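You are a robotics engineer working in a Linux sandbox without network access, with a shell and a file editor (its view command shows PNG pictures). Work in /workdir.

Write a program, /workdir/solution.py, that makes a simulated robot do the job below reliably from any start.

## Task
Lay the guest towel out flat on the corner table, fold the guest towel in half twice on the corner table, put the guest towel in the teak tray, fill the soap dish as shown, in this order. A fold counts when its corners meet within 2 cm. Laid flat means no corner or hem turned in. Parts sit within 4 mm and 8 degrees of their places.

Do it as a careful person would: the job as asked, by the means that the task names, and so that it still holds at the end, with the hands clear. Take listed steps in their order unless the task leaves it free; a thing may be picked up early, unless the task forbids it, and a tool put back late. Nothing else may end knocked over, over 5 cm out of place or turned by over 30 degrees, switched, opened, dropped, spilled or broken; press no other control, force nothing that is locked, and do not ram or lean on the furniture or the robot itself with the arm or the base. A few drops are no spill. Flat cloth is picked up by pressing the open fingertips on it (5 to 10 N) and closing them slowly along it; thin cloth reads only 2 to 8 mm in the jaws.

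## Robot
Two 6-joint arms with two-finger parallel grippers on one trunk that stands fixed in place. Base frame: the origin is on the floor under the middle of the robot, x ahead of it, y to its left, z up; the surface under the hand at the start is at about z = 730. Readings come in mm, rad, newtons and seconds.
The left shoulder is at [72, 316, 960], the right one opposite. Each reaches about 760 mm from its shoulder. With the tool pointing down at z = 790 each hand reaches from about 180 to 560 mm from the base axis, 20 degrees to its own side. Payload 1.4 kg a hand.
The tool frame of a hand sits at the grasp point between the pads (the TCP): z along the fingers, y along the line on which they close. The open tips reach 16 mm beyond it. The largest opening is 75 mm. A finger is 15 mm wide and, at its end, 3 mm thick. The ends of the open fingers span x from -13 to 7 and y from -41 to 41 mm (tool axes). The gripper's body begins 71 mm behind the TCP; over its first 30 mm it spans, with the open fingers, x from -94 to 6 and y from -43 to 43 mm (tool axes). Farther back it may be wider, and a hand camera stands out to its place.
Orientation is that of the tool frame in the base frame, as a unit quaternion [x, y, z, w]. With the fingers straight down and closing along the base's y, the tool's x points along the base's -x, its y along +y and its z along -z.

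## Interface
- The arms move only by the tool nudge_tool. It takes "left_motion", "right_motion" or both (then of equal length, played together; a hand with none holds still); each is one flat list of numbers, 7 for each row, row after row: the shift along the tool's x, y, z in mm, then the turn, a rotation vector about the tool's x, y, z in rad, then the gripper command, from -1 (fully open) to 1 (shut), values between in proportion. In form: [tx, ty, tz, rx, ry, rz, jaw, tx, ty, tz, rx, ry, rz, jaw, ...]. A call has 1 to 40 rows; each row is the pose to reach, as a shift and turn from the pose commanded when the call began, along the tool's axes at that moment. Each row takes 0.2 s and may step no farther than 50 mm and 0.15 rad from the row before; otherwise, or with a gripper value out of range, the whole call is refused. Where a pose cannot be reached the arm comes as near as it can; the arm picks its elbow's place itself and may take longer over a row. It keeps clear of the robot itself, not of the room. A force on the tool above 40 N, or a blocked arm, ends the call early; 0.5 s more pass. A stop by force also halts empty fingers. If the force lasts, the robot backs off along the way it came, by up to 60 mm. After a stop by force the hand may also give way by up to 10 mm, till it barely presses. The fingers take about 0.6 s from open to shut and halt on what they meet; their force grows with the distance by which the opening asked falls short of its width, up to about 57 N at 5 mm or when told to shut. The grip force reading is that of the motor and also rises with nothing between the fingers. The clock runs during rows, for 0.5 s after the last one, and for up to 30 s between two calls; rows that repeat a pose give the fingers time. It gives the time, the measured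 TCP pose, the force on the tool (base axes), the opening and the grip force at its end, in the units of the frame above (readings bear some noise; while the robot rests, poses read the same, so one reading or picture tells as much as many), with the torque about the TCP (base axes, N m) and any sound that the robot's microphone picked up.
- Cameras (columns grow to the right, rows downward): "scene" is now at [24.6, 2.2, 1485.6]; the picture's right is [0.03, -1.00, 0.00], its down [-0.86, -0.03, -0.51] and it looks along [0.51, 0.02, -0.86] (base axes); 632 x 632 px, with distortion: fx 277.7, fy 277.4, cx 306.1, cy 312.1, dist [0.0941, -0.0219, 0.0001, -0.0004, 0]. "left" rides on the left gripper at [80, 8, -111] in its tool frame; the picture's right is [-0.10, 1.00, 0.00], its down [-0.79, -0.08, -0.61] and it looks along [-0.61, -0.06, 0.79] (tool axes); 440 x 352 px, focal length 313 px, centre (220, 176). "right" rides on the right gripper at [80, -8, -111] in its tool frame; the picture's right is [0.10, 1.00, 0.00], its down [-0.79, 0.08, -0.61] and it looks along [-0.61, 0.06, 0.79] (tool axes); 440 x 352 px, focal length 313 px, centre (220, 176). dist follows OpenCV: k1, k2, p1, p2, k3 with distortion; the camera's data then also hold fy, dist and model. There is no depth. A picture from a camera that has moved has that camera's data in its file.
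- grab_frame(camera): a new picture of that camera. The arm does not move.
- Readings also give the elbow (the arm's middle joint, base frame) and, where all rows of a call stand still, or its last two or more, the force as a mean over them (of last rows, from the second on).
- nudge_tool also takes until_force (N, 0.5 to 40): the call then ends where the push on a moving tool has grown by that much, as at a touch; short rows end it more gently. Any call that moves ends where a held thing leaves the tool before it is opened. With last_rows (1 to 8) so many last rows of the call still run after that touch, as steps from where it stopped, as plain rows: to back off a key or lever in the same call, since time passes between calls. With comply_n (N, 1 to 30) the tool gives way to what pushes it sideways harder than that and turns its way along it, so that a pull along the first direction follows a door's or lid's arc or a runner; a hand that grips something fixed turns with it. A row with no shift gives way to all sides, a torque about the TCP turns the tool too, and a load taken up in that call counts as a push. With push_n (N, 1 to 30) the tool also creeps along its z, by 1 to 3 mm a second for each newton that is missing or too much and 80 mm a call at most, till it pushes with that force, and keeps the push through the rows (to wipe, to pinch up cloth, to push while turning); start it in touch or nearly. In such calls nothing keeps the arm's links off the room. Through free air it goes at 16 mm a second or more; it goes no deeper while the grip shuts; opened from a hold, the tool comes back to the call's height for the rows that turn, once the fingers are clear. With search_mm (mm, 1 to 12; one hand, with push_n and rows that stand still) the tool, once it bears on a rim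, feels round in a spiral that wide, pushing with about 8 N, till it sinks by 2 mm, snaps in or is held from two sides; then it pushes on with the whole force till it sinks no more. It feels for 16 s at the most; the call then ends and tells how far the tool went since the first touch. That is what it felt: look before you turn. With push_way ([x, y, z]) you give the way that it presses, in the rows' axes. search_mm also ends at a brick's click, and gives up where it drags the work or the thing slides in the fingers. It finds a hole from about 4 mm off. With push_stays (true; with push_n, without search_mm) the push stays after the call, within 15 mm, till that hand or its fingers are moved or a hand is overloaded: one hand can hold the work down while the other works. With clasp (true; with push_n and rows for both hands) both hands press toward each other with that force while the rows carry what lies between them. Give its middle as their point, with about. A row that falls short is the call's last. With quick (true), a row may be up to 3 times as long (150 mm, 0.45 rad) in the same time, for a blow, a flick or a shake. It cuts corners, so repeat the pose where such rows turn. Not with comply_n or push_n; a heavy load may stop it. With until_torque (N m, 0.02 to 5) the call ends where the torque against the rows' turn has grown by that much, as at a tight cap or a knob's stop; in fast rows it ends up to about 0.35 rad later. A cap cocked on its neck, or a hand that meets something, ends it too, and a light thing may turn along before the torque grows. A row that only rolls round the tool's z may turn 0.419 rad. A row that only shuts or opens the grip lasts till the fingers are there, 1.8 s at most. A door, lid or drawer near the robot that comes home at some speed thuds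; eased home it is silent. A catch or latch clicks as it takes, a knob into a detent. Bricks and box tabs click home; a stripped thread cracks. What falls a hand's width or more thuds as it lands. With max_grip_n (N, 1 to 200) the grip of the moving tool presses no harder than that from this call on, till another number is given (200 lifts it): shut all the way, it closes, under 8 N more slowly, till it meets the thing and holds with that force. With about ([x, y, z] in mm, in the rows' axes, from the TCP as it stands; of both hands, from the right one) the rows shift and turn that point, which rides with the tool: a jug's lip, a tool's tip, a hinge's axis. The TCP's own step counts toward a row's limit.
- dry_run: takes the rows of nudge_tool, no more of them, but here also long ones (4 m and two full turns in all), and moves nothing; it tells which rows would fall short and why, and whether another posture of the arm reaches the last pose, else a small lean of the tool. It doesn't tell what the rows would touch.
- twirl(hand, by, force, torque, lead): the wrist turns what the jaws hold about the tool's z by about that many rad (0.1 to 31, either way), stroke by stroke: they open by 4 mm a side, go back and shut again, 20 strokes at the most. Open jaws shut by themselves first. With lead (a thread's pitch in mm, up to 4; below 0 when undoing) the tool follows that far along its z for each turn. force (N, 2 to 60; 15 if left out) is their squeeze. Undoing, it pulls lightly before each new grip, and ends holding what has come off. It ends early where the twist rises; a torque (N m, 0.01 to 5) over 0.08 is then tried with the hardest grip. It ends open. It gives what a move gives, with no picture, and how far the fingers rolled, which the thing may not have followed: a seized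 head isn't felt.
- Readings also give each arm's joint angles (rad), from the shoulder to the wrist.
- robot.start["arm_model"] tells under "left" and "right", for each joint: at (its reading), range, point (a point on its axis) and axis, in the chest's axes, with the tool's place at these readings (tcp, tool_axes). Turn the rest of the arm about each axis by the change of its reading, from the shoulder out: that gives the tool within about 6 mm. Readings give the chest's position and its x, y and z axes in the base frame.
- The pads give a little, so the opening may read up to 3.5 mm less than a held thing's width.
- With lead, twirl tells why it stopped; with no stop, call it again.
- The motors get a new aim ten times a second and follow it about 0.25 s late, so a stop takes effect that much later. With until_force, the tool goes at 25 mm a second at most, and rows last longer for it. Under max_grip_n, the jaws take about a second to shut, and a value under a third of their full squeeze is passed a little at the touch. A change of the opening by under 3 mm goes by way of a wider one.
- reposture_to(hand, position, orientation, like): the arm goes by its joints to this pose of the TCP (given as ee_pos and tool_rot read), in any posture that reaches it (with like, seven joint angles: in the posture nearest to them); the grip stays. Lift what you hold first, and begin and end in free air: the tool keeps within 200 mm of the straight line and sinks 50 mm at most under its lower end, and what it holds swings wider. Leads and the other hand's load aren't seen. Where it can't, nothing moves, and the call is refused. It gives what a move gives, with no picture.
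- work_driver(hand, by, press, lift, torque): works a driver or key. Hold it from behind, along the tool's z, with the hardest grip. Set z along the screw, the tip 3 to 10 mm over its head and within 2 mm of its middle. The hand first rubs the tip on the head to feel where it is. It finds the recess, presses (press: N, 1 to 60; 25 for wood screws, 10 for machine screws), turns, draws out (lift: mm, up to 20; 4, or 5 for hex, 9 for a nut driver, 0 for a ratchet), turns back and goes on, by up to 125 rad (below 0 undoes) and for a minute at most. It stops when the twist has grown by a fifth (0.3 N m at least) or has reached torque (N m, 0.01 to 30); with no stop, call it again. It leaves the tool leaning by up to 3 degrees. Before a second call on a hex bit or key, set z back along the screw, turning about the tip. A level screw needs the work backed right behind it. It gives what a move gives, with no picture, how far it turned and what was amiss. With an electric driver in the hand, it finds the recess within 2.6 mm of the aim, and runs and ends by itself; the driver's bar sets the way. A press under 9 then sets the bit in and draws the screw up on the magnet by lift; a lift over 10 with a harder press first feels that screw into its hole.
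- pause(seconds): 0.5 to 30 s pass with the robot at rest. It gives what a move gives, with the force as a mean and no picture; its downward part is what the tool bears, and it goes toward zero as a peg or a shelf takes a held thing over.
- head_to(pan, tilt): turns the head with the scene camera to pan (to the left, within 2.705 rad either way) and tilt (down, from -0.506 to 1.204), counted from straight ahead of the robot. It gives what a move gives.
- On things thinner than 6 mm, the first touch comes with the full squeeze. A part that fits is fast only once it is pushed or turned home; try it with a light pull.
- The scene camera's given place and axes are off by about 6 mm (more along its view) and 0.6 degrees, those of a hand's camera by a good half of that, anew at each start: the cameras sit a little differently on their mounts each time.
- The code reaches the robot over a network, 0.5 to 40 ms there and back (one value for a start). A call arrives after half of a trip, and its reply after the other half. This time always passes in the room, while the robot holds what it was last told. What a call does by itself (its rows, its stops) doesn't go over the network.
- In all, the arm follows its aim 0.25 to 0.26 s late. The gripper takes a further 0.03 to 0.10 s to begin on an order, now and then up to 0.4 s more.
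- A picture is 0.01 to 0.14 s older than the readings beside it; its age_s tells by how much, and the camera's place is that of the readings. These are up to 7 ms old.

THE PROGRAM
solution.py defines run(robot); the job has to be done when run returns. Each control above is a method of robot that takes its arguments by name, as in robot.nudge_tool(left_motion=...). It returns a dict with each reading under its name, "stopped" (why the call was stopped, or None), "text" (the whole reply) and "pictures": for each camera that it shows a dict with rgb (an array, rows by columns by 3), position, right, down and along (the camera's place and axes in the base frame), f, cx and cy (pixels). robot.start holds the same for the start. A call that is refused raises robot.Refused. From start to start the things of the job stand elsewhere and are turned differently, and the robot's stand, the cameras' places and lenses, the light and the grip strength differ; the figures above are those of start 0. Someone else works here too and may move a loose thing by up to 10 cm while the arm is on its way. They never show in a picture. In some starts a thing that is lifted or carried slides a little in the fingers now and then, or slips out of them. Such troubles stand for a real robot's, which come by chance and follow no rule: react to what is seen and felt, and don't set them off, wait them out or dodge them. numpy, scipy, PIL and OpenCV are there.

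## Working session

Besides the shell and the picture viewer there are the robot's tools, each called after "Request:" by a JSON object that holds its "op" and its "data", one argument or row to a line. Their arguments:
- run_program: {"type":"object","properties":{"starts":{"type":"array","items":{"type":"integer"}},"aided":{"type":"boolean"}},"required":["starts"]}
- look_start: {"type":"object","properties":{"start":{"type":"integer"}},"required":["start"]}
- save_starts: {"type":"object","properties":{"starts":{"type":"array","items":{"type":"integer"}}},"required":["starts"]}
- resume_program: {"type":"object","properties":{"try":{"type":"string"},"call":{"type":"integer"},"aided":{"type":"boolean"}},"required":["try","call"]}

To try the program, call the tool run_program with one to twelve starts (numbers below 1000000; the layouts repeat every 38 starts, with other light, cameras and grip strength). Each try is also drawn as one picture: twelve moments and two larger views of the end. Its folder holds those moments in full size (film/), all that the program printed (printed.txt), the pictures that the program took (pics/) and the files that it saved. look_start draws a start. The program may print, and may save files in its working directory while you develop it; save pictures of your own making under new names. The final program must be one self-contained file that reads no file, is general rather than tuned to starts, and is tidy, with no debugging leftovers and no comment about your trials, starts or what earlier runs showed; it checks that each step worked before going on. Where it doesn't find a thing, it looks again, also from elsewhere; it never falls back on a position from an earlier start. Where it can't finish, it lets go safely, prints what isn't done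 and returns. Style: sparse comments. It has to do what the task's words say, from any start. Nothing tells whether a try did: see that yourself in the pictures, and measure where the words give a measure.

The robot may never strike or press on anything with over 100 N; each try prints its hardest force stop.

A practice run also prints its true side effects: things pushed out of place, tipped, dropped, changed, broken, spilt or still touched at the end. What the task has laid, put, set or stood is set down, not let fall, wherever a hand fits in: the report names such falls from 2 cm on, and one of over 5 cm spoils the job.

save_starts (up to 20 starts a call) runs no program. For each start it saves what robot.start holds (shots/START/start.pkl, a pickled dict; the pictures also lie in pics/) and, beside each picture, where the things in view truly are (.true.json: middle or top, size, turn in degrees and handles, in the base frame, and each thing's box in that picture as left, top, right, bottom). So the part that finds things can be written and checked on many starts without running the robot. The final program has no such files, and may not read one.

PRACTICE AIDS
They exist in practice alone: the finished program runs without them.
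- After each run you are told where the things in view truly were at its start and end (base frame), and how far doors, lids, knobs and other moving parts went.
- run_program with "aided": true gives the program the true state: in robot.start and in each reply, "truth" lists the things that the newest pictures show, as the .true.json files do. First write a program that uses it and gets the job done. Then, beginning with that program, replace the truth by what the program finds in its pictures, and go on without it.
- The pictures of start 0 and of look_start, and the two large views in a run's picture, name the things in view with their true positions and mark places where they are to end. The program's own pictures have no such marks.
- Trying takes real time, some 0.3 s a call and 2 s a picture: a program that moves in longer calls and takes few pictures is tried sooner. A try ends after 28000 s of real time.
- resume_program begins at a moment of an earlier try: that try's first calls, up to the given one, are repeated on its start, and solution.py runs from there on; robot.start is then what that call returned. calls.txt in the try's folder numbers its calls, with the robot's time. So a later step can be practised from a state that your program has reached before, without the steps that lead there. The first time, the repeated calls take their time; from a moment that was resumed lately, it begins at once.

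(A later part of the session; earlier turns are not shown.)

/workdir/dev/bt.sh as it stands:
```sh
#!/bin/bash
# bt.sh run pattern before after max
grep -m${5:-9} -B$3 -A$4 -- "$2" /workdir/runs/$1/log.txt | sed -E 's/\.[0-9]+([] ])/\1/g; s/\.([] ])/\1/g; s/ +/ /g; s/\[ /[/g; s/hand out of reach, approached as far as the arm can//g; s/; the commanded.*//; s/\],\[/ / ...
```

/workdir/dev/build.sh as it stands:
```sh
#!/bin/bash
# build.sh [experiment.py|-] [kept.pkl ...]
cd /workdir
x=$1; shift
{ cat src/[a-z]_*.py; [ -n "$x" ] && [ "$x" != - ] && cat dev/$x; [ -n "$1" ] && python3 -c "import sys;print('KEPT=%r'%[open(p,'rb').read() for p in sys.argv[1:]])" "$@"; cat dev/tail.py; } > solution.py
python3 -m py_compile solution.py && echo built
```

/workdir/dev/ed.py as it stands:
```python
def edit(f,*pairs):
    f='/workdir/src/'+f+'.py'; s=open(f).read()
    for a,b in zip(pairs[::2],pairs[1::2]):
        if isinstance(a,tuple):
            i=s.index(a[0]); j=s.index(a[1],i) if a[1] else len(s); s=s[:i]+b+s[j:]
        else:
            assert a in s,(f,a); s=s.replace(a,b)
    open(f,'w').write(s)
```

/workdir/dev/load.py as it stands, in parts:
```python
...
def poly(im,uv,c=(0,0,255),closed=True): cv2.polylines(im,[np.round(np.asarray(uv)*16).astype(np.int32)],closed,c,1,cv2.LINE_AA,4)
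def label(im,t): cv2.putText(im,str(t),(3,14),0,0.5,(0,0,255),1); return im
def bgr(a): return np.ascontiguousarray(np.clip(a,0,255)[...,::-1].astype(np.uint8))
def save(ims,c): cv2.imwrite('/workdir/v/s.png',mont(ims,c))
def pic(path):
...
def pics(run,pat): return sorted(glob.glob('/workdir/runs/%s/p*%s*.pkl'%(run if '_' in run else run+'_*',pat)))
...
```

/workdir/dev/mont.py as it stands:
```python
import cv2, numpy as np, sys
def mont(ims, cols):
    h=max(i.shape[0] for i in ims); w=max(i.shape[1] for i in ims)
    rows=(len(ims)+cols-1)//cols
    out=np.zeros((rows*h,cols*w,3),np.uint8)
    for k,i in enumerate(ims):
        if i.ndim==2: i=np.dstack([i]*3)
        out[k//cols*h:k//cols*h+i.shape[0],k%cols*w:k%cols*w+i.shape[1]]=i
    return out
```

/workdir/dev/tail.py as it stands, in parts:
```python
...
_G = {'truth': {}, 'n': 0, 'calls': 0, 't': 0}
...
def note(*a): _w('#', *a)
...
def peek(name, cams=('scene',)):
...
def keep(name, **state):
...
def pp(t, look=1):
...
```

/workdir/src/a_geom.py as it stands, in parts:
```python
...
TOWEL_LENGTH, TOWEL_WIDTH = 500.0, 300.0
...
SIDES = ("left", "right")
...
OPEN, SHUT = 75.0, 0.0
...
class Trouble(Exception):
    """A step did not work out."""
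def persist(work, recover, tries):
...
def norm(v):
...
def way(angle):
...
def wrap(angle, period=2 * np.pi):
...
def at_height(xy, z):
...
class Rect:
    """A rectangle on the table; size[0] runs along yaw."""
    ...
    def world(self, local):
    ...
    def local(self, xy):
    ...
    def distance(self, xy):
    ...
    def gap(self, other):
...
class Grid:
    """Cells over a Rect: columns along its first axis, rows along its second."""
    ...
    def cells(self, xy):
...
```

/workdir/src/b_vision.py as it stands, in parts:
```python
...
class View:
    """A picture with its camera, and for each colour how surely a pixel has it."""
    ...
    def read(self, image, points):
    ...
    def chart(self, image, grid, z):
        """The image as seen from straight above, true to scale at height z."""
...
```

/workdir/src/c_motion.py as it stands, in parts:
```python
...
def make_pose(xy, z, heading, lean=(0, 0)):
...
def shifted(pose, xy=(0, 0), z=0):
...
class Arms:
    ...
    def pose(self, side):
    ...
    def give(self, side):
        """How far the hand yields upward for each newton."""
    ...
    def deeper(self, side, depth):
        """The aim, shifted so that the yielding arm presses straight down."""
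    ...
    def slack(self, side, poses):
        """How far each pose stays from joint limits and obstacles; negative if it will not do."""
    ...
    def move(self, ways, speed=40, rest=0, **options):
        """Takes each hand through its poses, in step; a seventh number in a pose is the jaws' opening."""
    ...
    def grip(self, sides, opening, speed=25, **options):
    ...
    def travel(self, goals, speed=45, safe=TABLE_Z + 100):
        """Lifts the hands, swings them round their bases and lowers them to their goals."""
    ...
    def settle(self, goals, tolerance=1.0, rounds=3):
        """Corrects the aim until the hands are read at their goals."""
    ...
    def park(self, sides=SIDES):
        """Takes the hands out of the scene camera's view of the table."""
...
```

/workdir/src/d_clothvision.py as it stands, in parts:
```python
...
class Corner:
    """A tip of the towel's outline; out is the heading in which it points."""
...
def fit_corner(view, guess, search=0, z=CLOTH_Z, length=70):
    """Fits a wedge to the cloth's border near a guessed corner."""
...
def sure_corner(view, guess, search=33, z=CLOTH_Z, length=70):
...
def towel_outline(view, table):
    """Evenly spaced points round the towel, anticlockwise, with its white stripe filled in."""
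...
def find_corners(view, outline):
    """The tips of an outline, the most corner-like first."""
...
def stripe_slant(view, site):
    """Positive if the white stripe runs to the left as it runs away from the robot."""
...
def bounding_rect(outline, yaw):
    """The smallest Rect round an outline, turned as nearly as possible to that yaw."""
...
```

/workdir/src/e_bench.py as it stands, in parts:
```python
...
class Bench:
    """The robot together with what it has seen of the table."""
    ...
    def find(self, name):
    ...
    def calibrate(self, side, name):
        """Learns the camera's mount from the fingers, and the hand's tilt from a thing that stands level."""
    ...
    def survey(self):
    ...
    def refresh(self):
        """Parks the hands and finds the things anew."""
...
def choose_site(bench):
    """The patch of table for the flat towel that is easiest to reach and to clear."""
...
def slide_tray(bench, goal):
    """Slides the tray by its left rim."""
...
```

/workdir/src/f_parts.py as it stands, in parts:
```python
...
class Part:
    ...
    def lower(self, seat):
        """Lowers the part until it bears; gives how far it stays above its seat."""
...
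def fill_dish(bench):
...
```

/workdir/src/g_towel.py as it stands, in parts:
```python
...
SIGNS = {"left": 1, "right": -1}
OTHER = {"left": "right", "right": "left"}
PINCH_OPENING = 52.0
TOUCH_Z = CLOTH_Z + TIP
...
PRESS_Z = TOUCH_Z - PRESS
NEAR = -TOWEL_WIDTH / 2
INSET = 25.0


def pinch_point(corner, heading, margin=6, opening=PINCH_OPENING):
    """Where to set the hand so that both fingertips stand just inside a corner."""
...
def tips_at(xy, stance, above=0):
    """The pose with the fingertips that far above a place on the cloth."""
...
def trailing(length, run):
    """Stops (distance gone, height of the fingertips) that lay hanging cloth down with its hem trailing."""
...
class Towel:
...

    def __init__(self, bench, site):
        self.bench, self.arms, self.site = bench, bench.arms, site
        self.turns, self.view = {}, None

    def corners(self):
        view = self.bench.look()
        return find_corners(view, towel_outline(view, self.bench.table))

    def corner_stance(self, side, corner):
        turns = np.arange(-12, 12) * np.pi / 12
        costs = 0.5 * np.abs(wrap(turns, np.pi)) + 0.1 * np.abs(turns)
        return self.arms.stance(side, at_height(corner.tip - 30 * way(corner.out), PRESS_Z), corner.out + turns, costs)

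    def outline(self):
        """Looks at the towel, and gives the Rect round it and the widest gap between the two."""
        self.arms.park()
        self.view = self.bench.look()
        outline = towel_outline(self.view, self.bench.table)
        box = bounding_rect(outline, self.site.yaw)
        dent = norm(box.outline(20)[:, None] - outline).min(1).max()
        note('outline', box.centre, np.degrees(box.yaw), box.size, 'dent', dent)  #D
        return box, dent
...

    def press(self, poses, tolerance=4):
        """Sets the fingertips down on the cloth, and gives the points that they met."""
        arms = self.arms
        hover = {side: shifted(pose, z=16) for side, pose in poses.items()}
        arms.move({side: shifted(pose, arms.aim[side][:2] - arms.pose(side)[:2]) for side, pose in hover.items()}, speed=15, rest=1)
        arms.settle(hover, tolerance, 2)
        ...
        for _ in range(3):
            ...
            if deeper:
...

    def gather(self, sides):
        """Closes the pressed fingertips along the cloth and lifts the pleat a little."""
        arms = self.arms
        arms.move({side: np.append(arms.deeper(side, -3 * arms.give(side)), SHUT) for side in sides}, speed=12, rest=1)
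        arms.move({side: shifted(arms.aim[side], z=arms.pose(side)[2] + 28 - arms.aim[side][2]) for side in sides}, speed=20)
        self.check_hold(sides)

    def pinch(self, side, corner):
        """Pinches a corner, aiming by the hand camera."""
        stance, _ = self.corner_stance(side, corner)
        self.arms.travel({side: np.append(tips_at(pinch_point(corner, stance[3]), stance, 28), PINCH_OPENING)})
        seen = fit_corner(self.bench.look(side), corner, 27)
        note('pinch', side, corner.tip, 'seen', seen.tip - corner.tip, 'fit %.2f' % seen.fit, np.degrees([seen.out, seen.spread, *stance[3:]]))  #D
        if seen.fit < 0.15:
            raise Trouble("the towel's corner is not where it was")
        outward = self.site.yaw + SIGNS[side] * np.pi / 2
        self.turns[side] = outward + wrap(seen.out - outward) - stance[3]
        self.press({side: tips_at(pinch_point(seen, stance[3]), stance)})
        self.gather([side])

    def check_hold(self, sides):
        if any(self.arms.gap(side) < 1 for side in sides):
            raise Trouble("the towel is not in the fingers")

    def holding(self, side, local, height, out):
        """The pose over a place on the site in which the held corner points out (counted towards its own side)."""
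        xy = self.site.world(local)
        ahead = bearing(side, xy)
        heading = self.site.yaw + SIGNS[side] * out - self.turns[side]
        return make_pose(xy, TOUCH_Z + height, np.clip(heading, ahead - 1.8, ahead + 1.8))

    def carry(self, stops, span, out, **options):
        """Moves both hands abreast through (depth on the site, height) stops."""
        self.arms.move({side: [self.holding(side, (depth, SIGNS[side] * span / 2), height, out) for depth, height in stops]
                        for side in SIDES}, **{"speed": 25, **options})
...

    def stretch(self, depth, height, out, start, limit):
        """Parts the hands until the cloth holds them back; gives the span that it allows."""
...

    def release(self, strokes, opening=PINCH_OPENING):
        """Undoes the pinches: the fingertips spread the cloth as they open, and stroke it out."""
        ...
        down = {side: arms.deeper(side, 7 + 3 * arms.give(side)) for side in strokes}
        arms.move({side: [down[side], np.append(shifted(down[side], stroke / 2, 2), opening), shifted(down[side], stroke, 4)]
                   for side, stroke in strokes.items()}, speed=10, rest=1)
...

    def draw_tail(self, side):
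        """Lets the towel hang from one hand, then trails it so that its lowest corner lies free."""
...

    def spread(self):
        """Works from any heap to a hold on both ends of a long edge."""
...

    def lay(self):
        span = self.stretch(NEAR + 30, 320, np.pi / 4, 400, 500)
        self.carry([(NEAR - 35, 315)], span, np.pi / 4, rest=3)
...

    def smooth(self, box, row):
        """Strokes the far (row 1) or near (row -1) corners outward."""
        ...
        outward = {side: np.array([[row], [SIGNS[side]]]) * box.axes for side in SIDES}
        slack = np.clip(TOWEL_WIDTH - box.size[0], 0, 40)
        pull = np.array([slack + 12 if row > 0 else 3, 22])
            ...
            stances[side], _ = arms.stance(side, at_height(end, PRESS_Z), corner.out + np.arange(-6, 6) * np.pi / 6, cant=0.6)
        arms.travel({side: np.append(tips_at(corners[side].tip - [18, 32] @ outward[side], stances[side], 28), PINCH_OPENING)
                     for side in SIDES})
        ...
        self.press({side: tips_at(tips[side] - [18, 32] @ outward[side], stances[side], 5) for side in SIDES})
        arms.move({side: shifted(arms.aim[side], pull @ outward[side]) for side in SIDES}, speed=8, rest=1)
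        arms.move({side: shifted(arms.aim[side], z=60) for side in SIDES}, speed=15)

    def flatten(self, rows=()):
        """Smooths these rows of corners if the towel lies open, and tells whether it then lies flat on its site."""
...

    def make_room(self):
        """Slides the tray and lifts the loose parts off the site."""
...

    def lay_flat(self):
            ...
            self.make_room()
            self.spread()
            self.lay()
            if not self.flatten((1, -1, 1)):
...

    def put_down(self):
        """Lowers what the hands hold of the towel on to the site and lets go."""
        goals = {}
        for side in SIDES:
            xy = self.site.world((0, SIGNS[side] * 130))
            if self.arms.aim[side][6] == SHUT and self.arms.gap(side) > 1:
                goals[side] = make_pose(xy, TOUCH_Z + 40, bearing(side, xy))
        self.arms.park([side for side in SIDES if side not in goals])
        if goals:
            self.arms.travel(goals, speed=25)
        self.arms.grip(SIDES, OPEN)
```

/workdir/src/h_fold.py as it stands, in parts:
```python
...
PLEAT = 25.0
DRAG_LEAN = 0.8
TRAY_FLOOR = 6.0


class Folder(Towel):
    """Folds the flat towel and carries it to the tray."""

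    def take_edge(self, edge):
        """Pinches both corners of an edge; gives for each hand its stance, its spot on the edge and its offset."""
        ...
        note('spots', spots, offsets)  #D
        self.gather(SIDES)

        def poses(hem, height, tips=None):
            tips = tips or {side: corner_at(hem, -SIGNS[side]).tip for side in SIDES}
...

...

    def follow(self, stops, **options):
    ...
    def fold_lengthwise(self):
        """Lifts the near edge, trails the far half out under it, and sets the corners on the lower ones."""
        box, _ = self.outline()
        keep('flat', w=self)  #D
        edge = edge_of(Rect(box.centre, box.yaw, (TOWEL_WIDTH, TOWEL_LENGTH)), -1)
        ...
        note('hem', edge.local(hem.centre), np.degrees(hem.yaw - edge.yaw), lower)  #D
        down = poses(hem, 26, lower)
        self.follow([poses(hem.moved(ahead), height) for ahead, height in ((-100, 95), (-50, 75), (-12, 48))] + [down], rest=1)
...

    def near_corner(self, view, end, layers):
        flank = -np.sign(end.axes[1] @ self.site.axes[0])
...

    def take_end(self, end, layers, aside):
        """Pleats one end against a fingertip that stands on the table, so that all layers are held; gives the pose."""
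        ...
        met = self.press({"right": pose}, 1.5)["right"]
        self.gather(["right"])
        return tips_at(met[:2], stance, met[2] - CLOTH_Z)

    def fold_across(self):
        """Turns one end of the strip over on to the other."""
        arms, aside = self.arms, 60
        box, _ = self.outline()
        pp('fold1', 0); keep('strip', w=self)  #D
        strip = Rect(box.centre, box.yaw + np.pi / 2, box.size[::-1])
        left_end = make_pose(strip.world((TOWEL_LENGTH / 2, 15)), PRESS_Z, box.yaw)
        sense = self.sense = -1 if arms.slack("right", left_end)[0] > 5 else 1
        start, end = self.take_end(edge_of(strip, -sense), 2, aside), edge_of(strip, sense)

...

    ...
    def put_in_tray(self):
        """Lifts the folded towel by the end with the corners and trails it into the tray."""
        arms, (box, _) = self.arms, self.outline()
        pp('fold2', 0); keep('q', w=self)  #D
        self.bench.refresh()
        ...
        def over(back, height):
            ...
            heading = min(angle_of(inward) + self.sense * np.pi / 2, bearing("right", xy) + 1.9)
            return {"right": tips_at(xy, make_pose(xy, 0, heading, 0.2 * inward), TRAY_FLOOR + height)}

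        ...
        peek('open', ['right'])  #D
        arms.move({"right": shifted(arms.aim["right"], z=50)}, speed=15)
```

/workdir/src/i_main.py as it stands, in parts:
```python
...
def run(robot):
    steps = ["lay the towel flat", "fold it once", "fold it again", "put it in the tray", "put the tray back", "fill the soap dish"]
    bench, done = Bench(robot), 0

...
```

```bash
cd /workdir; cp src/g_towel.py dev/old3_g_towel.py; cp src/h_fold.py dev/old4_h_fold.py; cat > /tmp/e.py <<'EOF'
exec(open('dev/ed.py').read())
edit('g_towel',
'INSET = 25.0\n', 'DIAGONAL_SPAN = 490.0\n',
('        self.turns, self.view = {}, None', '    def press(self'), '''        self.turns, self.skews = dict.fromkeys(SIDES, 0.0), dict.fromkeys(SIDES, 0.0)
        self.view = self.border = None

    def look(self):
        self.view = self.bench.look()
        self.border = towel_outline(self.view, self.bench.table)

    def corners(self):
        self.look()
        corners = find_corners(self.view, self.border)
        if not corners:
            raise Trouble("the towel shows no corner")
        return corners

    def corner_stance(self, side, corner, twist=0.0):
        turns = np.arange(-12, 12) * np.pi / 12
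        costs = 0.5 * np.abs(wrap(turns - twist, np.pi)) + 0.1 * np.abs(turns)
        return self.arms.stance(side, at_height(corner.tip - 30 * way(corner.out), PRESS_Z), corner.out + turns, costs)

    def outline(self):
        """Looks at the towel, and gives the Rect round it and the widest gap between the two."""
        self.arms.park()
        self.look()
        box = bounding_rect(self.border, self.site.yaw)
        dent = norm(box.outline(20)[:, None] - self.border).min(1).max()
        note('outline', box.centre, np.degrees(box.yaw), box.size, 'dent', dent)  #D
        return box, dent

    def corner_of(self, box, row, side):
        out = box.yaw + np.arctan2(SIGNS[side], row)
        return fit_corner(self.view, Corner(self.border[np.argmax(self.border @ way(out))], out), 15)

''',
('    def gather(self', '    def holding(self'), '''    def gather(self, sides):
        """Closes the pressed fingertips along the cloth and lifts the pleats; lets all go again unless all hold."""
        arms = self.arms
        down = {side: np.append(arms.deeper(side, -3 * arms.give(side)), arms.aim[side][6]) for side in sides}
        arms.move({side: np.append(down[side][:6], SHUT) for side in sides}, speed=12, rest=1)
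        arms.move({side: shifted(arms.aim[side], z=arms.pose(side)[2] + 28 - arms.aim[side][2]) for side in sides}, speed=20)
        if not all(map(self.holds, sides)):
            note('EMPTY'); print('empty')  #D
            arms.move({side: [pose[:6], pose, shifted(pose, z=60)] for side, pose in down.items()}, speed=12)

    def pinch(self, side, corner):
        """Pinches a corner, aiming by the hand camera, and at another angle if the fingers stay empty."""
        outward = self.site.yaw + SIGNS[side] * np.pi / 2
        for twist in (0, np.pi / 4, -np.pi / 4):
            stance, _ = self.corner_stance(side, corner, twist)
            self.arms.travel({side: np.append(tips_at(pinch_point(corner, stance[3]), stance, 28), PINCH_OPENING)})
            seen = sure_corner(self.bench.look(side), corner, 30)
            note('pinch', side, corner.tip, 'seen', seen.tip - corner.tip, 'fit %.2f' % seen.fit, np.degrees([seen.out, seen.spread, *stance[3:]]))  #D
            self.turns[side] = outward + wrap(seen.out - outward) - stance[3]
            self.skews[side] = (seen.tip - corner.tip) @ self.site.axes[0]
            self.press({side: tips_at(pinch_point(seen, stance[3]), stance)})
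            self.gather([side])
            if self.holds(side):
                return
        raise Trouble("the fingers do not get hold of the towel")

    def holds(self, side):
        return self.arms.aim[side][6] == SHUT and self.arms.gap(side) > 1

    def check_hold(self, sides):
        if not all(map(self.holds, sides)):
            raise Trouble("the towel is not in the fingers")

''',
'        xy = self.site.world(local)\n', '        xy = self.site.world(np.add(local, (self.skews[side], 0)))\n',
('    def stretch(self', '    def release(self'), '''    def span(self):
        return norm(self.arms.pose("left")[:3] - self.arms.pose("right")[:3])

    def stretch(self, depth, height, out):
        """Lifts the hands and parts them until the cloth holds them back; gives the span that it allows."""
        for span in np.arange(self.span() - 40, 600, 25):
            self.carry([(depth, height)], span, out)
            note('stretch', span, self.span())  #D
            if span - self.span() > 11:
                break
        return 1.5 * self.span() - 0.5 * span

''',
'    def release(self, strokes, opening=PINCH_OPENING):', '    def release(self, strokes):',
'stroke / 2, 2), opening)', 'stroke / 2, 2), PINCH_OPENING)',
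('    def spread(self', '    def lay(self'), '''    def free_hand(self, side):
        arms = self.arms
        arms.move({side: shifted(arms.aim[side], -35 * SIGNS[side] * self.site.axes[1], TOUCH_Z + 8 - arms.aim[side][2])})
        self.release({side: np.zeros(2)})
        arms.park([side])

    def lay_diagonal(self):
        """Works from any heap to a hold on two opposite corners, and lays the towel down folded between them."""
        self.arms.park()
        options = [(self.corner_stance(side, corner), side, corner) for corner in self.corners()[:4] for side in SIDES]
        _, first, corner = min(options, key=lambda o: 0.05 * o[0][1] - o[2].quality
                               - 0.03 * SIGNS[o[1]] * np.sin(o[2].out - self.site.yaw))
        self.pinch(first, corner)
        for _ in range(3):
            self.draw_tail(first)
            second = OTHER[first]
            self.pinch(second, max(self.corners(), key=lambda c: SIGNS[second] * self.site.local(c.tip)[1] + 60 * c.quality))
            span = self.stretch(NEAR + 260, 280, np.pi / 2)
            peek('diag')  #D
            self.carry([(NEAR + 285 - gone, max(height, 30)) for gone, height in trailing(220, 255)], span - 10, np.pi / 2)
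            if span > DIAGONAL_SPAN:
                return
            # The first hand held a fold, but what hung lowest is sure to be a corner.
            print('swap')  #D
            self.free_hand(first)
            first = second
        raise Trouble("the towel does not come open")

    def take_long_edge(self):
        """Changes one hand over to the corner of the upper layer; the stripe tells on which side that lies."""
        side = "right" if stripe_slant(self.bench.look(), self.site) > 0 else "left"
        self.free_hand(side)
        expected = self.site.world((NEAR + 240, SIGNS[side] * 130))
        self.pinch(side, min(self.corners(), key=lambda c: norm(c.tip - expected) - 100 * c.quality))
        note('slant', side, stripe_slant(self.view, self.site))  #D

''',
'self.stretch(NEAR + 30, 320, np.pi / 4, 400, 500)', 'self.stretch(NEAR + 60, 320, np.pi / 4)',
('        slack = np.clip(TOWEL_WIDTH - box', '        arms.travel({side: np.append(tips_at(corners[side].tip - [18'), '''        goal = TOWEL_WIDTH - box.size[0] / 2 + 10 if row > 0 else box.size[0] / 2 + 5
        pulls = {side: np.array([np.clip(goal - row * box.local(corners[side].tip)[0], 3, 55), 22]) for side in SIDES}
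        for side, corner in corners.items():
            end = corner.tip + (pulls[side] - [18, 32]) @ outward[side]
            stances[side], _ = arms.stance(side, at_height(end, PRESS_Z), corner.out + np.arange(-6, 6) * np.pi / 6, cant=0.6)
''',
'shifted(arms.aim[side], pull @ outward[side])', 'shifted(arms.aim[side], pulls[side] @ outward[side])',
('    def flatten(self', '    def make_room'), '''    def is_flat(self, box):
        """Whether all four sides have their full length and no corner is blunt."""
        tips = np.array([[self.corner_of(box, row, side).tip for side in SIDES] for row in (1, -1)])
        width, length = norm(tips[0] - tips[1]).min(), norm(tips[:, 0] - tips[:, 1]).min()
        bluntness = norm(tips.reshape(4, 1, 2) - self.border).min(1).max()
        note('flat?', width, length, bluntness)  #D
        return width > TOWEL_WIDTH - 17 and length > TOWEL_LENGTH - 13 and bluntness < 13

    def flatten(self, rows=()):
        """Smooths these rows of corners if the towel lies open, and tells whether it then lies flat on its site."""
        for row in (*rows, None):
            box, dent = self.outline()
            if (self.site.size - box.size).max() > 70 or dent > 70 or norm(box.centre - self.site.centre) > 85:
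                break
            if dent < 25 and self.is_flat(box):
                return True
            if row:
                self.smooth(box, row)
        return False

''',
'            self.spread()\n', '            self.lay_diagonal()\n            self.take_long_edge()\n',
('    def put_down(self', None), '''    def put_down(self):
        """Lays what the hands hold of the towel on the site and lets go."""
        arms, sides = self.arms, list(filter(self.holds, SIDES))
        arms.park([side for side in SIDES if side not in sides])
        if len(sides) == 1:
            self.draw_tail(*sides)
        if sides:
            arms.move({side: [self.holding(side, (-30, SIGNS[side] * 220 / len(sides)), height, np.pi / 2) for height in (200, 20)]
                       for side in sides}, speed=25)
        arms.grip(SIDES, OPEN)

''')
edit('h_fold',
'TRAY_FLOOR = 6.0\n', '''TRAY_FLOOR = 6.0
# The least and greatest size of the towel after none, one and two folds.
FOLDED_SIZES = [((280, 480), (330, 530)), ((135, 480), (175, 522)), ((135, 222), (182, 268))]
''',
'''    def take_edge(self''', '''    def __init__(self, bench, site):
        super().__init__(bench, site)
        self.stage, self.sense = 0, 1

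    def finish(self):
        """Goes on from the stage that the towel has reached."""
        steps = (self.lay_flat, self.fold_lengthwise, self.fold_across, self.put_in_tray)
        for step in steps[self.stage:]:
            step()
            self.stage += 1

    def folded(self, folds):
        """The Rect round the towel, if it has the shape that so many folds give."""
        box, dent = self.outline()
        least, greatest = FOLDED_SIZES[folds]
        if dent > 28 or (box.size < least).any() or (box.size > greatest).any():
            self.stage = 0
            raise Trouble("the towel is out of shape")
        return box

    def take_edge(self''',
'''        self.gather(SIDES)
''', '''        self.gather(SIDES)
        self.check_hold(SIDES)
''',
'''        self.gather(["right"])
''', '''        self.gather(["right"])
        self.check_hold(["right"])
''',
'''        box, _ = self.outline()
        keep('flat\'''', '''        arms, box = self.arms, self.folded(0)
        keep('flat\'''',
("        down = poses(hem, 26, lower)", "    def near_corner"), '''        # The second fold starts from the left end if the right hand reaches that; its inner layer needs less length.
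        self.sense = -1 if arms.slack("right", make_pose(lower["left"] - 60 * hem.axes[0], PRESS_Z, box.yaw))[0] > 5 else 1

        def over(inside, height):
            return poses(hem, height, {side: lower[side] + [PLEAT - inside, -5 * self.sense] @ hem.axes for side in SIDES})

        self.follow([over(125, 95), over(70, 75), over(25, 52), over(10, 34)], rest=1)
        arms.settle(over(10, 34), 2, 2)
        # Coming down backward keeps the corners from rolling under.
        arms.move({side: shifted(arms.aim[side], -12 * hem.axes[0], -24) for side in SIDES}, speed=9, rest=1)
        peek('down', ('scene',))  #D
        self.release({side: -6 * hem.axes[0] for side in SIDES})

''',
'''        arms, aside = self.arms, 60
        box, _ = self.outline()
        pp('fold1', 0); keep''', '''        self.outline(); pp('fold1', 0)  #D
        arms, box, sense, aside = self.arms, self.folded(1), self.sense, 60
        keep''',
("        left_end = make_pose(", "        start, end = self.take_end("), '',
'''        arms, (box, _) = self.arms, self.outline()
        pp('fold2', 0); keep''', '''        self.outline(); pp('fold2', 0)  #D
        arms, box = self.arms, self.folded(2)
        keep''',
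'heading, 0.2 * inward)', 'heading, 0.25 * inward)',
'''        arms.move({"right": shifted(arms.aim["right"], z=50)}, speed=15)
''', '''        arms.move({"right": shifted(arms.aim["right"], z=50)}, speed=15)
        self.outline(); pp('tray', 0)  #D
        if self.bench.find("tray").distance(self.folded(2).corners()).max() > 15:
            raise Trouble("the towel does not lie in the tray")
''')
edit('i_main',
('    bench, done = Bench(robot), 0', None), '''    bench, towel, done = Bench(robot), None, 0
    try:
        bench.survey()
        bench.calibrate("left", "dish")
        bench.calibrate("right", "tray")
        towel = Folder(bench, choose_site(bench))
        persist(towel.finish, towel.put_down, 8)
        keep('tray', w=towel)  #D
        if _G['aided']: return  #D
        if bench.tray_home:
            bench.refresh()
            slide_tray(bench, bench.tray_home)
        done += 1
        fill_dish(bench)
    except (Trouble, robot.Refused) as trouble:
        print(f"Stopped, as {trouble}. Not done: {', '.join(steps[done + (towel.stage if towel else 0):])}.")
        bench.arms.grip(SIDES, OPEN)
    bench.arms.park()
''')
EOF
python3 /tmp/e.py && sed -i "s/self.outline(); pp('\(fold1\|fold2\|tray\)', 0)  #D/pp('\1')  #D/" src/h_fold.py && grep -n "pp(" src/h_fold.py; dev/build.sh -
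```

```text
112:        pp('fold1')  #D
145:        pp('fold2')  #D
167:        pp('tray')  #D
built
```

```bash
cd /workdir; for r in 066_start26 066_start30; do grep -B2 "keep tray" runs/$r/log.txt | cut -c1-150; done; cd dev; python3 - <<'EOF'
exec(open('load.py').read())
for r in ('066_start26','066_start30'):
    n,s=pickle.load(open(glob.glob('../runs/%s/keep_tray*'%r)[0],'rb')); t=s['w'][3]['bench'][3]['things']['tray'][3]; print(t['centre'],np.degrees(t['yaw']))
EOF
python3 -c "
import lay
print([x for x in dir(lay) if not x.startswith('_')])"; ls ../runs | sed 's/.*start//' | sort -n | uniq | tr '\n' ' '
```

```text
177 pic p054_s [[332,-572,739],[341,-575,743],[354,-562,757],[326,-550,739]] 0.27 773.0
# outline [ 461.6 -492.7] 2.43 [261.8 166.7] dent 21.55
@ keep tray call 177
301 pic p080_s [[426,-566,744],[427,-568,749],[435,-558,758],[430,-560,739]] 0.26 766.0
# outline [ 553.  -498.6] -3.95 [253.1 164.8] dent 23.55
@ keep tray call 301
[ 468.8 -486.7] 0.0
[ 527.1 -499. ] 1.1459155902616465
['json', 'np', 'pickle', 'things']
0 2 3 4 6 8 9 12 13 14 15 16 17 18 19 21 22 23 24 25 26 27 28 30 31 32 33 34 35 37 
```

```bash
cd /workdir; cat > /tmp/e.py <<'EOF'
exec(open('dev/ed.py').read())
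edit('h_fold',
("        least, greatest = FOLDED_SIZES[folds]", "            self.stage = 0"), '''        size = np.sort(box.size)
        if dent > 25 + 4 * folds or (size != np.clip(size, *FOLDED_SIZES[folds])).any():
''',
('        if self.bench.find("tray").distance(self.folded(2)', None), '''        if norm(self.folded(2).centre - self.bench.find("tray").centre) > 65:
            self.stage = 0
            raise Trouble("the towel does not lie in the tray")

''')
EOF
python3 /tmp/e.py; dev/build.sh -
```

```text
built
```

Request:
{"op": "run_program", "data": {
  "starts": [25,23,12,4,7,33],
  "aided": true
}}

```text
start 25: the program ran to its end; ended at 534 s after 284 calls; force stops 0; side effects: none; picture: runs/067_start25/film.png
truly, at the start (base frame, mm): guest towel middle [436.0, 102.0, 753.0], its own corners [[485.0, 196.0, 733.0], [386.0, 62.0, 733.0], [380.0, -64.0, 733.0], [536.0, 188.0, 733.0]], 23% lying open; corner table top [495.0, 30.0, 730.0], turned -90.0 degrees; soap drainer middle [321.0, 520.0, 741.0], turned 65.0 degrees; soap bar middle [294.0, 379.0, 740.0], turned 132.0 degrees; dish lid middle [526.0, 464.0, 756.0], turned -100.0 degrees; soap dish middle [432.0, 420.0, 738.0], turned -90.0 degrees
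truly, at the end (base frame, mm): guest towel middle [459.0, -395.0, 751.0], its own corners [[332.0, -459.0, 739.0], [345.0, -468.0, 739.0], [368.0, -468.0, 756.0], [337.0, -443.0, 739.0]], 25% lying open; corner table top [495.0, 30.0, 730.0], turned -90.0 degrees; vanity tray top [447.0, -407.0, 736.0], turned -91.0 degrees; soap drainer middle [321.0, 520.0, 741.0], turned 65.0 degrees; soap bar middle [294.0, 379.0, 740.0], turned 132.0 degrees; dish lid middle [526.0, 464.0, 756.0], turned -100.0 degrees
! towel does not lie flat
swap
swap
fold1 30[17,-4,-1] 21[68,-9,-8]
fold2 10[-8,-6,-1] 23[23,-27,41] 30[18,-4,-1] 21[49,-25,41]
tray 10[13,-9,0] 23[31,-25,17] 30[5,16,0] 21[23,0,17]
calls 284 sim 533.6 real 1787

start 23: the program ran to its end; ended at 831 s after 513 calls; force stops 0; side effects: none; picture: runs/067_start23/film.png
truly, at the start (base frame, mm): guest towel middle [424.0, 111.0, 753.0], its own corners [[471.0, 207.0, 733.0], [375.0, 71.0, 733.0], [380.0, -52.0, 733.0], [516.0, 204.0, 733.0]], 24% lying open; corner table top [545.0, 80.0, 730.0], turned -90.0 degrees; vanity tray top [539.0, -288.0, 736.0], turned -101.0 degrees; soap drainer middle [385.0, 325.0, 741.0], turned -13.0 degrees; soap bar middle [276.0, 402.0, 740.0], turned 74.0 degrees; dish lid middle [574.0, 371.0, 756.0], turned -98.0 degrees; soap dish middle [482.0, 470.0, 738.0], turned -90.0 degrees
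truly, at the end (base frame, mm): guest towel middle [554.0, -343.0, 748.0], its own corners [[429.0, -415.0, 740.0], [426.0, -411.0, 749.0], [436.0, -379.0, 762.0], [440.0, -399.0, 739.0]], 28% lying open; corner table top [545.0, 80.0, 730.0], turned -90.0 degrees; vanity tray top [538.0, -351.0, 736.0], turned -90.0 degrees; soap drainer middle [385.0, 401.0, 741.0], turned -89.0 degrees; soap bar middle [276.0, 402.0, 740.0], turned 74.0 degrees; dish lid middle [361.0, 558.0, 756.0], turned -135.0 degrees
! towel does not lie flat
! towel does not lie flat
! towel does not lie flat
fold1 30[7,-6,-5] 21[27,-6,1]
fold2 10[1,3,12] 23[26,-8,23] 30[10,-6,-5] 21[35,-17,6]
tray 10[-3,4,9] 23[-4,20,23] 30[11,16,-1] 21[10,32,13]
calls 513 sim 831.0 real 2468

start 12: the program ran to its end; ended at 432 s after 236 calls; force stops 0; side effects: none; picture: runs/067_start12/film.png
truly, at the start (base frame, mm): guest towel middle [380.0, -90.0, 753.0], its own corners [[438.0, -1.0, 733.0], [327.0, -125.0, 733.0], [308.0, -249.0, 733.0], [484.0, -9.0, 733.0]], 23% lying open; corner table top [495.0, -170.0, 730.0], turned -90.0 degrees; vanity tray top [411.0, -462.0, 736.0], turned -97.0 degrees; soap drainer middle [274.0, 104.0, 741.0], turned -107.0 degrees; soap bar middle [363.0, 331.0, 740.0], turned 3.0 degrees; dish lid middle [530.0, 250.0, 756.0], turned -90.0 degrees; soap dish middle [432.0, 220.0, 738.0], turned -90.0 degrees; teak tray middle [411.0, -462.0, 744.0], turned -97.0 degrees
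truly, at the end (base frame, mm): guest towel middle [394.0, -588.0, 748.0], its own corners [[262.0, -646.0, 739.0], [268.0, -662.0, 739.0], [274.0, -638.0, 755.0], [275.0, -626.0, 739.0]], 27% lying open; corner table top [495.0, -170.0, 730.0], turned -90.0 degrees; vanity tray top [410.0, -596.0, 736.0], turned -91.0 degrees; soap drainer middle [283.0, 173.0, 741.0], turned -1.0 degrees; soap bar middle [363.0, 331.0, 740.0], turned 3.0 degrees; dish lid middle [530.0, 250.0, 756.0], turned -90.0 degrees
empty
fold1 30[18,-5,0] 21[31,-6,-1]
fold2 10[-11,-1,0] 23[-6,-7,16] 30[20,-4,0] 21[25,-10,16]
tray 10[6,-16,0] 23[-1,-12,16] 30[13,20,0] 21[6,24,16]
calls 236 sim 431.8 real 1179

start 4: the program ran to its end; ended at 1095 s after 635 calls; force stops 0; side effects: none; picture: runs/067_start4/film.png
truly, at the start (base frame, mm): guest towel middle [429.0, -200.0, 753.0], its own corners [[499.0, -123.0, 733.0], [369.0, -224.0, 733.0], [341.0, -346.0, 733.0], [549.0, -148.0, 733.0]], 24% lying open; corner table top [545.0, -220.0, 730.0], turned -90.0 degrees; vanity tray top [538.0, -448.0, 736.0], turned -89.0 degrees; soap drainer middle [280.0, -1.0, 741.0], turned -80.0 degrees; soap bar middle [418.0, 25.0, 740.0], turned -87.0 degrees; dish lid middle [572.0, 206.0, 756.0], turned -84.0 degrees; teak tray middle [538.0, -448.0, 744.0], turned -89.0 degrees; soap dish middle [482.0, 170.0, 738.0], turned -90.0 degrees
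truly, at the end (base frame, mm): guest towel middle [545.0, -662.0, 749.0], its own corners [[447.0, -592.0, 764.0], [423.0, -611.0, 739.0], [423.0, -572.0, 739.0], [453.0, -567.0, 750.0]], 26% lying open; corner table top [545.0, -220.0, 730.0], turned -90.0 degrees; vanity tray top [526.0, -644.0, 736.0], turned -92.0 degrees; soap drainer middle [316.0, 121.0, 741.0], turned 0.0 degrees; soap bar middle [381.0, 214.0, 740.0], turned 90.0 degrees; dish lid middle [572.0, 206.0, 756.0], turned -84.0 degrees
! tray did not slide to it
! bar is not in the finger
! towel does not lie flat
empty
fold1 30[-16,-6,4] 21[-34,-12,3]
! towel is out of shape
swap
empty
! towel does not lie flat
! towel does not lie flat
empty
empty
fold1 30[-12,-2,0] 21[-25,3,1]
fold2 10[1,-32,-20] 23[2,-41,-18] 30[-26,12,-1] 21[-25,3,1]
tray 10[-24,-19,-25] 23[-30,-5,-11] 30[6,25,-14] 21[0,39,0]
calls 635 sim 1094.7 real 3549

start 7: the program ran to its end; ended at 444 s after 268 calls; force stops 0; side effects: none; picture: runs/067_start7/film.png
truly, at the start (base frame, mm): guest towel middle [503.0, 21.0, 753.0], its own corners [[546.0, 120.0, 733.0], [455.0, -20.0, 733.0], [459.0, -143.0, 733.0], [591.0, 122.0, 733.0]], 24% lying open; corner table top [545.0, -70.0, 730.0], turned -90.0 degrees; vanity tray top [481.0, -434.0, 736.0], turned -91.0 degrees; soap drainer middle [353.0, 409.0, 741.0], turned 59.0 degrees; soap bar middle [363.0, 204.0, 740.0], turned 145.0 degrees; dish lid middle [582.0, 391.0, 756.0], turned 95.0 degrees; soap dish middle [482.0, 320.0, 738.0], turned -90.0 degrees; teak tray middle [481.0, -434.0, 744.0], turned -91.0 degrees
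truly, at the end (base frame, mm): guest towel middle [478.0, -432.0, 751.0], its own corners [[344.0, -475.0, 739.0], [352.0, -493.0, 752.0], [367.0, -471.0, 779.0], [385.0, -471.0, 739.0]], 26% lying open; corner table top [545.0, -70.0, 730.0], turned -90.0 degrees; vanity tray top [481.0, -434.0, 736.0], turned -91.0 degrees; soap drainer middle [353.0, 409.0, 741.0], turned 59.0 degrees; soap bar middle [359.0, 287.0, 740.0], turned 180.0 degrees; dish lid middle [582.0, 391.0, 756.0], turned 95.0 degrees
! towel does not lie flat
fold1 30[16,-4,-1] 21[31,-8,-2]
fold2 10[-11,-15,-1] 23[-3,-20,17] 30[17,-3,-1] 21[25,-8,17]
tray 10[8,-18,13] 23[-18,0,40] 30[41,4,0] 21[15,22,27]
calls 268 sim 443.5 real 1348

start 33: the program ran to its end; ended at 1272 s after 721 calls; force stops 0; side effects: none; picture: runs/067_start33/film.png
truly, at the start (base frame, mm): guest towel middle [430.0, -55.0, 753.0], its own corners [[436.0, 49.0, 733.0], [398.0, -111.0, 733.0], [451.0, -224.0, 733.0], [490.0, 64.0, 733.0]], 25% lying open; vanity tray top [466.0, -383.0, 736.0], turned -89.0 degrees; soap drainer middle [380.0, 316.0, 741.0], turned -121.0 degrees; soap bar middle [317.0, 165.0, 740.0], turned -20.0 degrees; dish lid middle [585.0, 303.0, 756.0], turned -83.0 degrees; soap dish middle [482.0, 270.0, 738.0], turned -90.0 degrees; teak tray middle [466.0, -383.0, 744.0], turned -89.0 degrees
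truly, at the end (base frame, mm): guest towel middle [487.0, -552.0, 748.0], its own corners [[366.0, -591.0, 739.0], [367.0, -582.0, 759.0], [354.0, -614.0, 743.0], [354.0, -609.0, 739.0]], 27% lying open; corner table top [545.0, -120.0, 730.0], turned -90.0 degrees; vanity tray top [466.0, -551.0, 736.0], turned -89.0 degrees; soap drainer middle [380.0, 316.0, 741.0], turned -121.0 degrees; soap bar middle [317.0, 165.0, 740.0], turned -20.0 degrees; dish lid middle [585.0, 303.0, 756.0], turned -83.0 degrees
empty
! towel does not lie flat
! towel does not lie flat
! towel does not lie flat
! towel does not lie flat
! towel does not lie flat
! towel does not lie flat
fold1 30[-20,3,0] 21[-39,5,1]
fold2 10[12,-7,20] 23[0,-1,6] 30[-22,2,0] 21[-34,8,-14]
tray 10[1,9,20] 23[0,-5,4] 30[-12,-18,0] 21[-13,-32,-16]
calls 721 sim 1272.3 real 4192
```

```bash
cd /workdir; for r in 12 7 33; do dev/bt.sh 067_start$r "^# spots" 0 15 1 170 | grep -v "^--" | sed -n '1p;6,16p'; done
```

```text
# spots {'left': array([-25 , 21]), 'right': array([-25 , -21])} {'left': array([-1.5, -8.5, -1]), 'right': array([-0.8, -5.8, -1 ])}
182 pic p046_s [[500,104,815 460,-387,816 300,-380,733 335,115,733]] 0 842.0
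# hem [-5 6] 0 {'left': array([334.6, 123]), 'right': array([299.2, -373])}
183 t339 l n12 [343 97 780] [-94 -2 -1] F [-1 0 1] g 3 r n12 [313 -353 782] [-94 -2 1] F [0 1 0] g 4.5
184 t340 l n1 [342 97 782] [-94 -2 -1] F [1 -1 -1] g 3 r n1 [310 -353 781] [-94 -2 1] F [0 1 1] g 4.5
185 t341 l n4 [351 96 762 ] [-94 -2 -1] F [-1 0 0] g 3 r n4 [317 -354 756] [-94 -3 1] F [-4 0 2] g 4.5
186 pic p047_s_down [[343,117,737 301,-374,739 307,-380,733 338,115,733]] 0 759.0
187 t349 l n10 [353 99 754] [-94 -2 -1] F [-1 1 1] g 51 r n10 [320 -353 754] [-94 -3 1] F [-2 0 1] g 51.4
188 t350 l n2 [352 99 781] [-94 -2 -1] F [4 -3 -3] g 51 r n2 [320 -353 782] [-94 -3 1] F [0 -1 -3] g 51.4
189 pic p048_s_fold1 [[329,119,733 294,-373,734 325,-379,733 347,114,733]] 0 750.0
190 t356 l n27 [332 486 1209] [35 71 47] F [0 0 0] g 51 r n27 [352 -451 1208] [-28 74 -39] F [1 0 -1] g 51.4
191 pic p049_s [[329,119,733 294,-373,734 325,-379,733 347,114,733]] 0 750.0
# spots {'left': array([-25 , 20]), 'right': array([-25., -22])} {'left': array([-1.2, -1.2, -1]), 'right': array([1.2, 6 , 0])}
214 pic p056_s [[454,225,816 449,-261,820 290,-266,734 290,225,733]] 0 844.0
# hem [-9 3] 0 {'left': array([289.3, 222]), 'right': array([288.1, -272])}
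215 t346 l n12 [300 205 782] [-91 0 -1] F [1 -1 0] g 3 r n12 [300 -239 785] [89 0 -2] F [0 0 0] g 3.9
216 t347 l n1 [297 205 780] [-90 0 -1] F [-1 0 0] g 3 r n1 [300 -239 783] [90 0 -1] F [0 0 1] g 3.9
217 t348 l n4 [306 206 757 ] [-90 0 -1] F [-1 0 1] g 3 r n4 [308 -240 759] [90 0 -2] F [-2 0 2] g 3.9
218 pic p057_s_down [[295,229,735 296,-259,738 301,-269,733 290,225,732]] 0 757.0
219 t357 l n9 [308 207 753] [-90 -1 0] F [-2 0 1] g 51 r n9 [309 -241 754] [90 -1 -2] F [-1 0 2] g 52.0
220 t358 l n2 [308 207 782] [-90 -1 0] F [-4 1 0] g 51 r n2 [307 -243 784] [90 -1 -2] F [0 0 -1] g 52.0
221 pic p058_s_fold1 [[284,229,734 285,-263,735 316,-271,733 300,225,733]] 0 750.0
222 t364 l n27 [332 487 1207] [34 71 48] F [-1 -1 -1] g 51 r n27 [382 -373 1208] [-13 83 -21] F [0 1 1] g 52.0
223 pic p059_s [[284,229,734 285,-263,735 316,-271,733 300,225,733]] 0 750.0
# spots {'left': array([-25 , 22]), 'right': array([-25., -22])} {'left': array([-16.5, -23 , 1]), 'right': array([-2.2, -2 , -0])}
669 pic p177_s [[292,101,733 281,-397,733 445,-399,822 453,91,814]] 0 843.0
# hem [-0 1] -0 {'left': array([298.1, 108]), 'right': array([285.7, -391])}
670 t1182 l n12 [292 68 786 ] [-92 1 -4] F [0 0 0] g 3 r n12 [293 -364 783] [-92 -4 1] F [0 0 0] g 3.9
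671 t1183 l n1 [290 67 784] [-92 1 -3] F [-4 3 1] g 3 r n1 [293 -365 781 ] [-91 -4 1] F [1 0 0] g 3.9
672 t1184 l n1 [291 67 784] [-92 1 -3] F [0 1 1] g 3 r n1 [293 -366 782] [-91 -4 1] F [0 2 0] g 3.9
673 t1185 l n4 [299 66 761] [-91 1 -3] F [0 1 0] g 3 r n4 [303 -367 759 ] [-91 -4 1] F [-1 1 1] g 3.9
674 pic p178_s_down [[294,101,733 285,-392,733 283,-390,740 291,103,738]] 0 758.0
675 t1188 l n10 [304 68 757 ] [-91 1 -3] F [-1 0 2] g 51 r n10 [305 -367 755] [-91 -5 2] F [-1 0 2] g 51.4
676 t1189 l n2 [301 70 784] [-91 1 -3] F [0 0 -2] g 51 r n2 [302 -367 782] [-91 -5 2] F [1 0 -3] g 51.6
677 pic p179_s_fold1 [[306,102,733 310,-392,733 271,-387,734 286,105,733]] 0 747.0
678 t1195 l n26 [332 488 1209] [34 74 49] F [1 0 0] g 51 r n26 [370 -405 1206] [-19 77 -26] F [0 0 -1] g 51.6
```

```bash
cd /workdir; cat > dev/fs.py <<'EOF'
import sys,re
for r in sys.argv[1:]:
    o=[]; last=''
    for l in open('/workdir/runs/%s/log.txt'%r):
        w=l.replace('[',' ').replace(']',' ').split()
        if len(w)>4 and w[1]=='pic' and '_s' in w[2]:
            last='%s/%d'%(w[-2],float(w[-1])-730); n=w[2][1:4]
            if w[2].endswith('laid'): o.append('laid%s:%s'%(n,w[-2]))
        if w[:2]==['#','slant']: o.append('\n  %s%s'%(w[2][0],w[3]))
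        if w[:2]==['#','outline'] and float(w[6])>400 and float(w[5])>200 and (not o or not o[-1].startswith(last)): o.append('%s(%dx%d,%d)'%(last,float(w[5]),float(w[6]),float(w[8])))
        if w[:2]==['#','flat?'] and '?' not in o[-1]: o[-1]+='?%d,%d,%d'%tuple(map(float,w[2:5]))
        if w[:2]==['#','TROUBLE']: o.append('!')
    print(r,*o)
EOF
python3 dev/fs.py 067_start{25,23,12,4,7,33}
```

```text
067_start25 
  r-0.1 laid025:0.48 0.51/31(222x573,143) ! 0.51/31(223x572,136) 
  l-0.71 laid050:0.84 0.94/18(288x510,18)?275,497,7 1.0/15(301x504,12)?293,500,8
067_start23 
  l-0.04 laid033:0.81 0.94/20(289x504,42) 0.96/19(300x498,35) 0.98/17(301x500,26) ! 0.98/17(301x500,38) 
  r-0.74 laid062:0.5 0.54/26(272x513,209) ! 0.54/26(272x513,211) 
  l-0.66 laid082:0.62 0.68/25(319x495,220) ! 0.68/25(319x495,220) 
  l-0.34 laid099:0.92 0.98/17(302x498,37) 1.0/17(305x500,37) 1.0/16(300x501,20)?292,502,14 1.0/7(302x500,8)?299,500,7
067_start12 
  l-0.67 laid030:0.81 0.92/30(288x502,26) 0.98/15(297x500,26) 0.99/15(299x497,27) 0.99/21(300x499,12)?294,492,7
067_start4 ! ! 
  r0.0 laid040:0.48 0.51/27(233x563,176) ! 0.51/27(233x563,176) 
  l-0.03 laid058:0.9 0.98/13(293x493,22)?277,483,7 0.99/11(294x494,13)?284,493,8 ! 
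  l-0.66 laid090:0.72 0.83/25(277x505,36) 0.88/19(289x498,49) ! 0.88/19(289x498,49) 
  l-0.12 laid110:0.68 0.77/26(274x507,60) 0.81/22(275x502,60) ! 0.81/22(275x502,60) 
  r0.7 laid132:0.9 0.99/15(293x497,20)?279,485,7 1.0/14(297x497,21)?284,492,6
067_start7 
  l-0.71 laid026:0.8 0.9/25(291x497,76) ! 0.9/25(291x498,76) 
  l-0.72 laid043:0.91 0.98/23(295x495,26) 0.99/22(298x496,24)?279,484,8 1.0/9(298x498,7)?297,499,7
067_start33 
  l-0.62 laid026:0.87 0.95/26(297x500,67) 0.98/26(301x501,63) 0.98/22(298x501,47) 0.99/23(300x500,45) ! 0.99/23(300x499,44) 
  l-0.45 laid052:0.87 0.94/19(294x501,40) 0.99/17(299x499,37) 1.0/16(298x505,30) 0.99/17(298x506,27) ! 0.99/17(298x506,28) 
  l-0.71 laid078:0.92 0.98/16(303x500,53) 0.99/15(300x503,43) 1.0/16(301x505,44) ! 1.0/16(300x505,44) 
  l-0.71 laid104:0.92 0.98/18(301x502,47) 1.0/18(300x503,43) 0.98/18(299x507,37) 0.99/19(301x506,40) ! 0.99/19(301x506,40) 
  r0.27 laid130:0.46 0.49/28(249x517,202) ! 0.49/28(249x516,201) 
  r0.12 laid147:0.79 0.86/28(293x497,50) 0.91/35(301x491,62) ! 0.91/35(301x491,63) 
  r0.64 laid167:0.86 0.96/12(301x499,23)?292,483,9 0.99/10(302x501,24)?288,496,9
```

```bash
cd /workdir/dev; cat > t39.py <<'EOF'
exec(open('load.py').read())
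ims=[]
for a in sys.argv[2:]:
    r,ns=a.split(':')
    for n in ns.split(','):
        f=pics(r,n+'_s')[0]; p,t,_=pic(f); v=View(p)
        g=Grid(Rect((480,-100),0,(700,1400)),5); m=v.chart(v.colours['teal'],g,733)>.5; c=g.points[m].mean(0)
        O=towel_outline(v,Rect(c,0,(500,800))); g=Grid(Rect(c,-np.pi/2,(620,400)),1.7); im=bgr(v.chart(np.float32(p['rgb']),g,733)); poly(im,g.cells(O)); ims.append(label(im[::-1].copy(),r[9:]+':'+n))
save(ims,int(sys.argv[1]))
EOF
grep -h -B2 "TROUBLE the towel does not lie" ../runs/067_start{33,23,7,4}/log.txt | grep pic | awk '{printf "%s ",$3}'; python3 t39.py 3 067_start33:038,064,090,116 067_start23:045,102
```

```text
p038_s p064_s p090_s p116_s p133_s p153_s p045_s p065_s p085_s p029_s p043_s p096_s p116_s 
```

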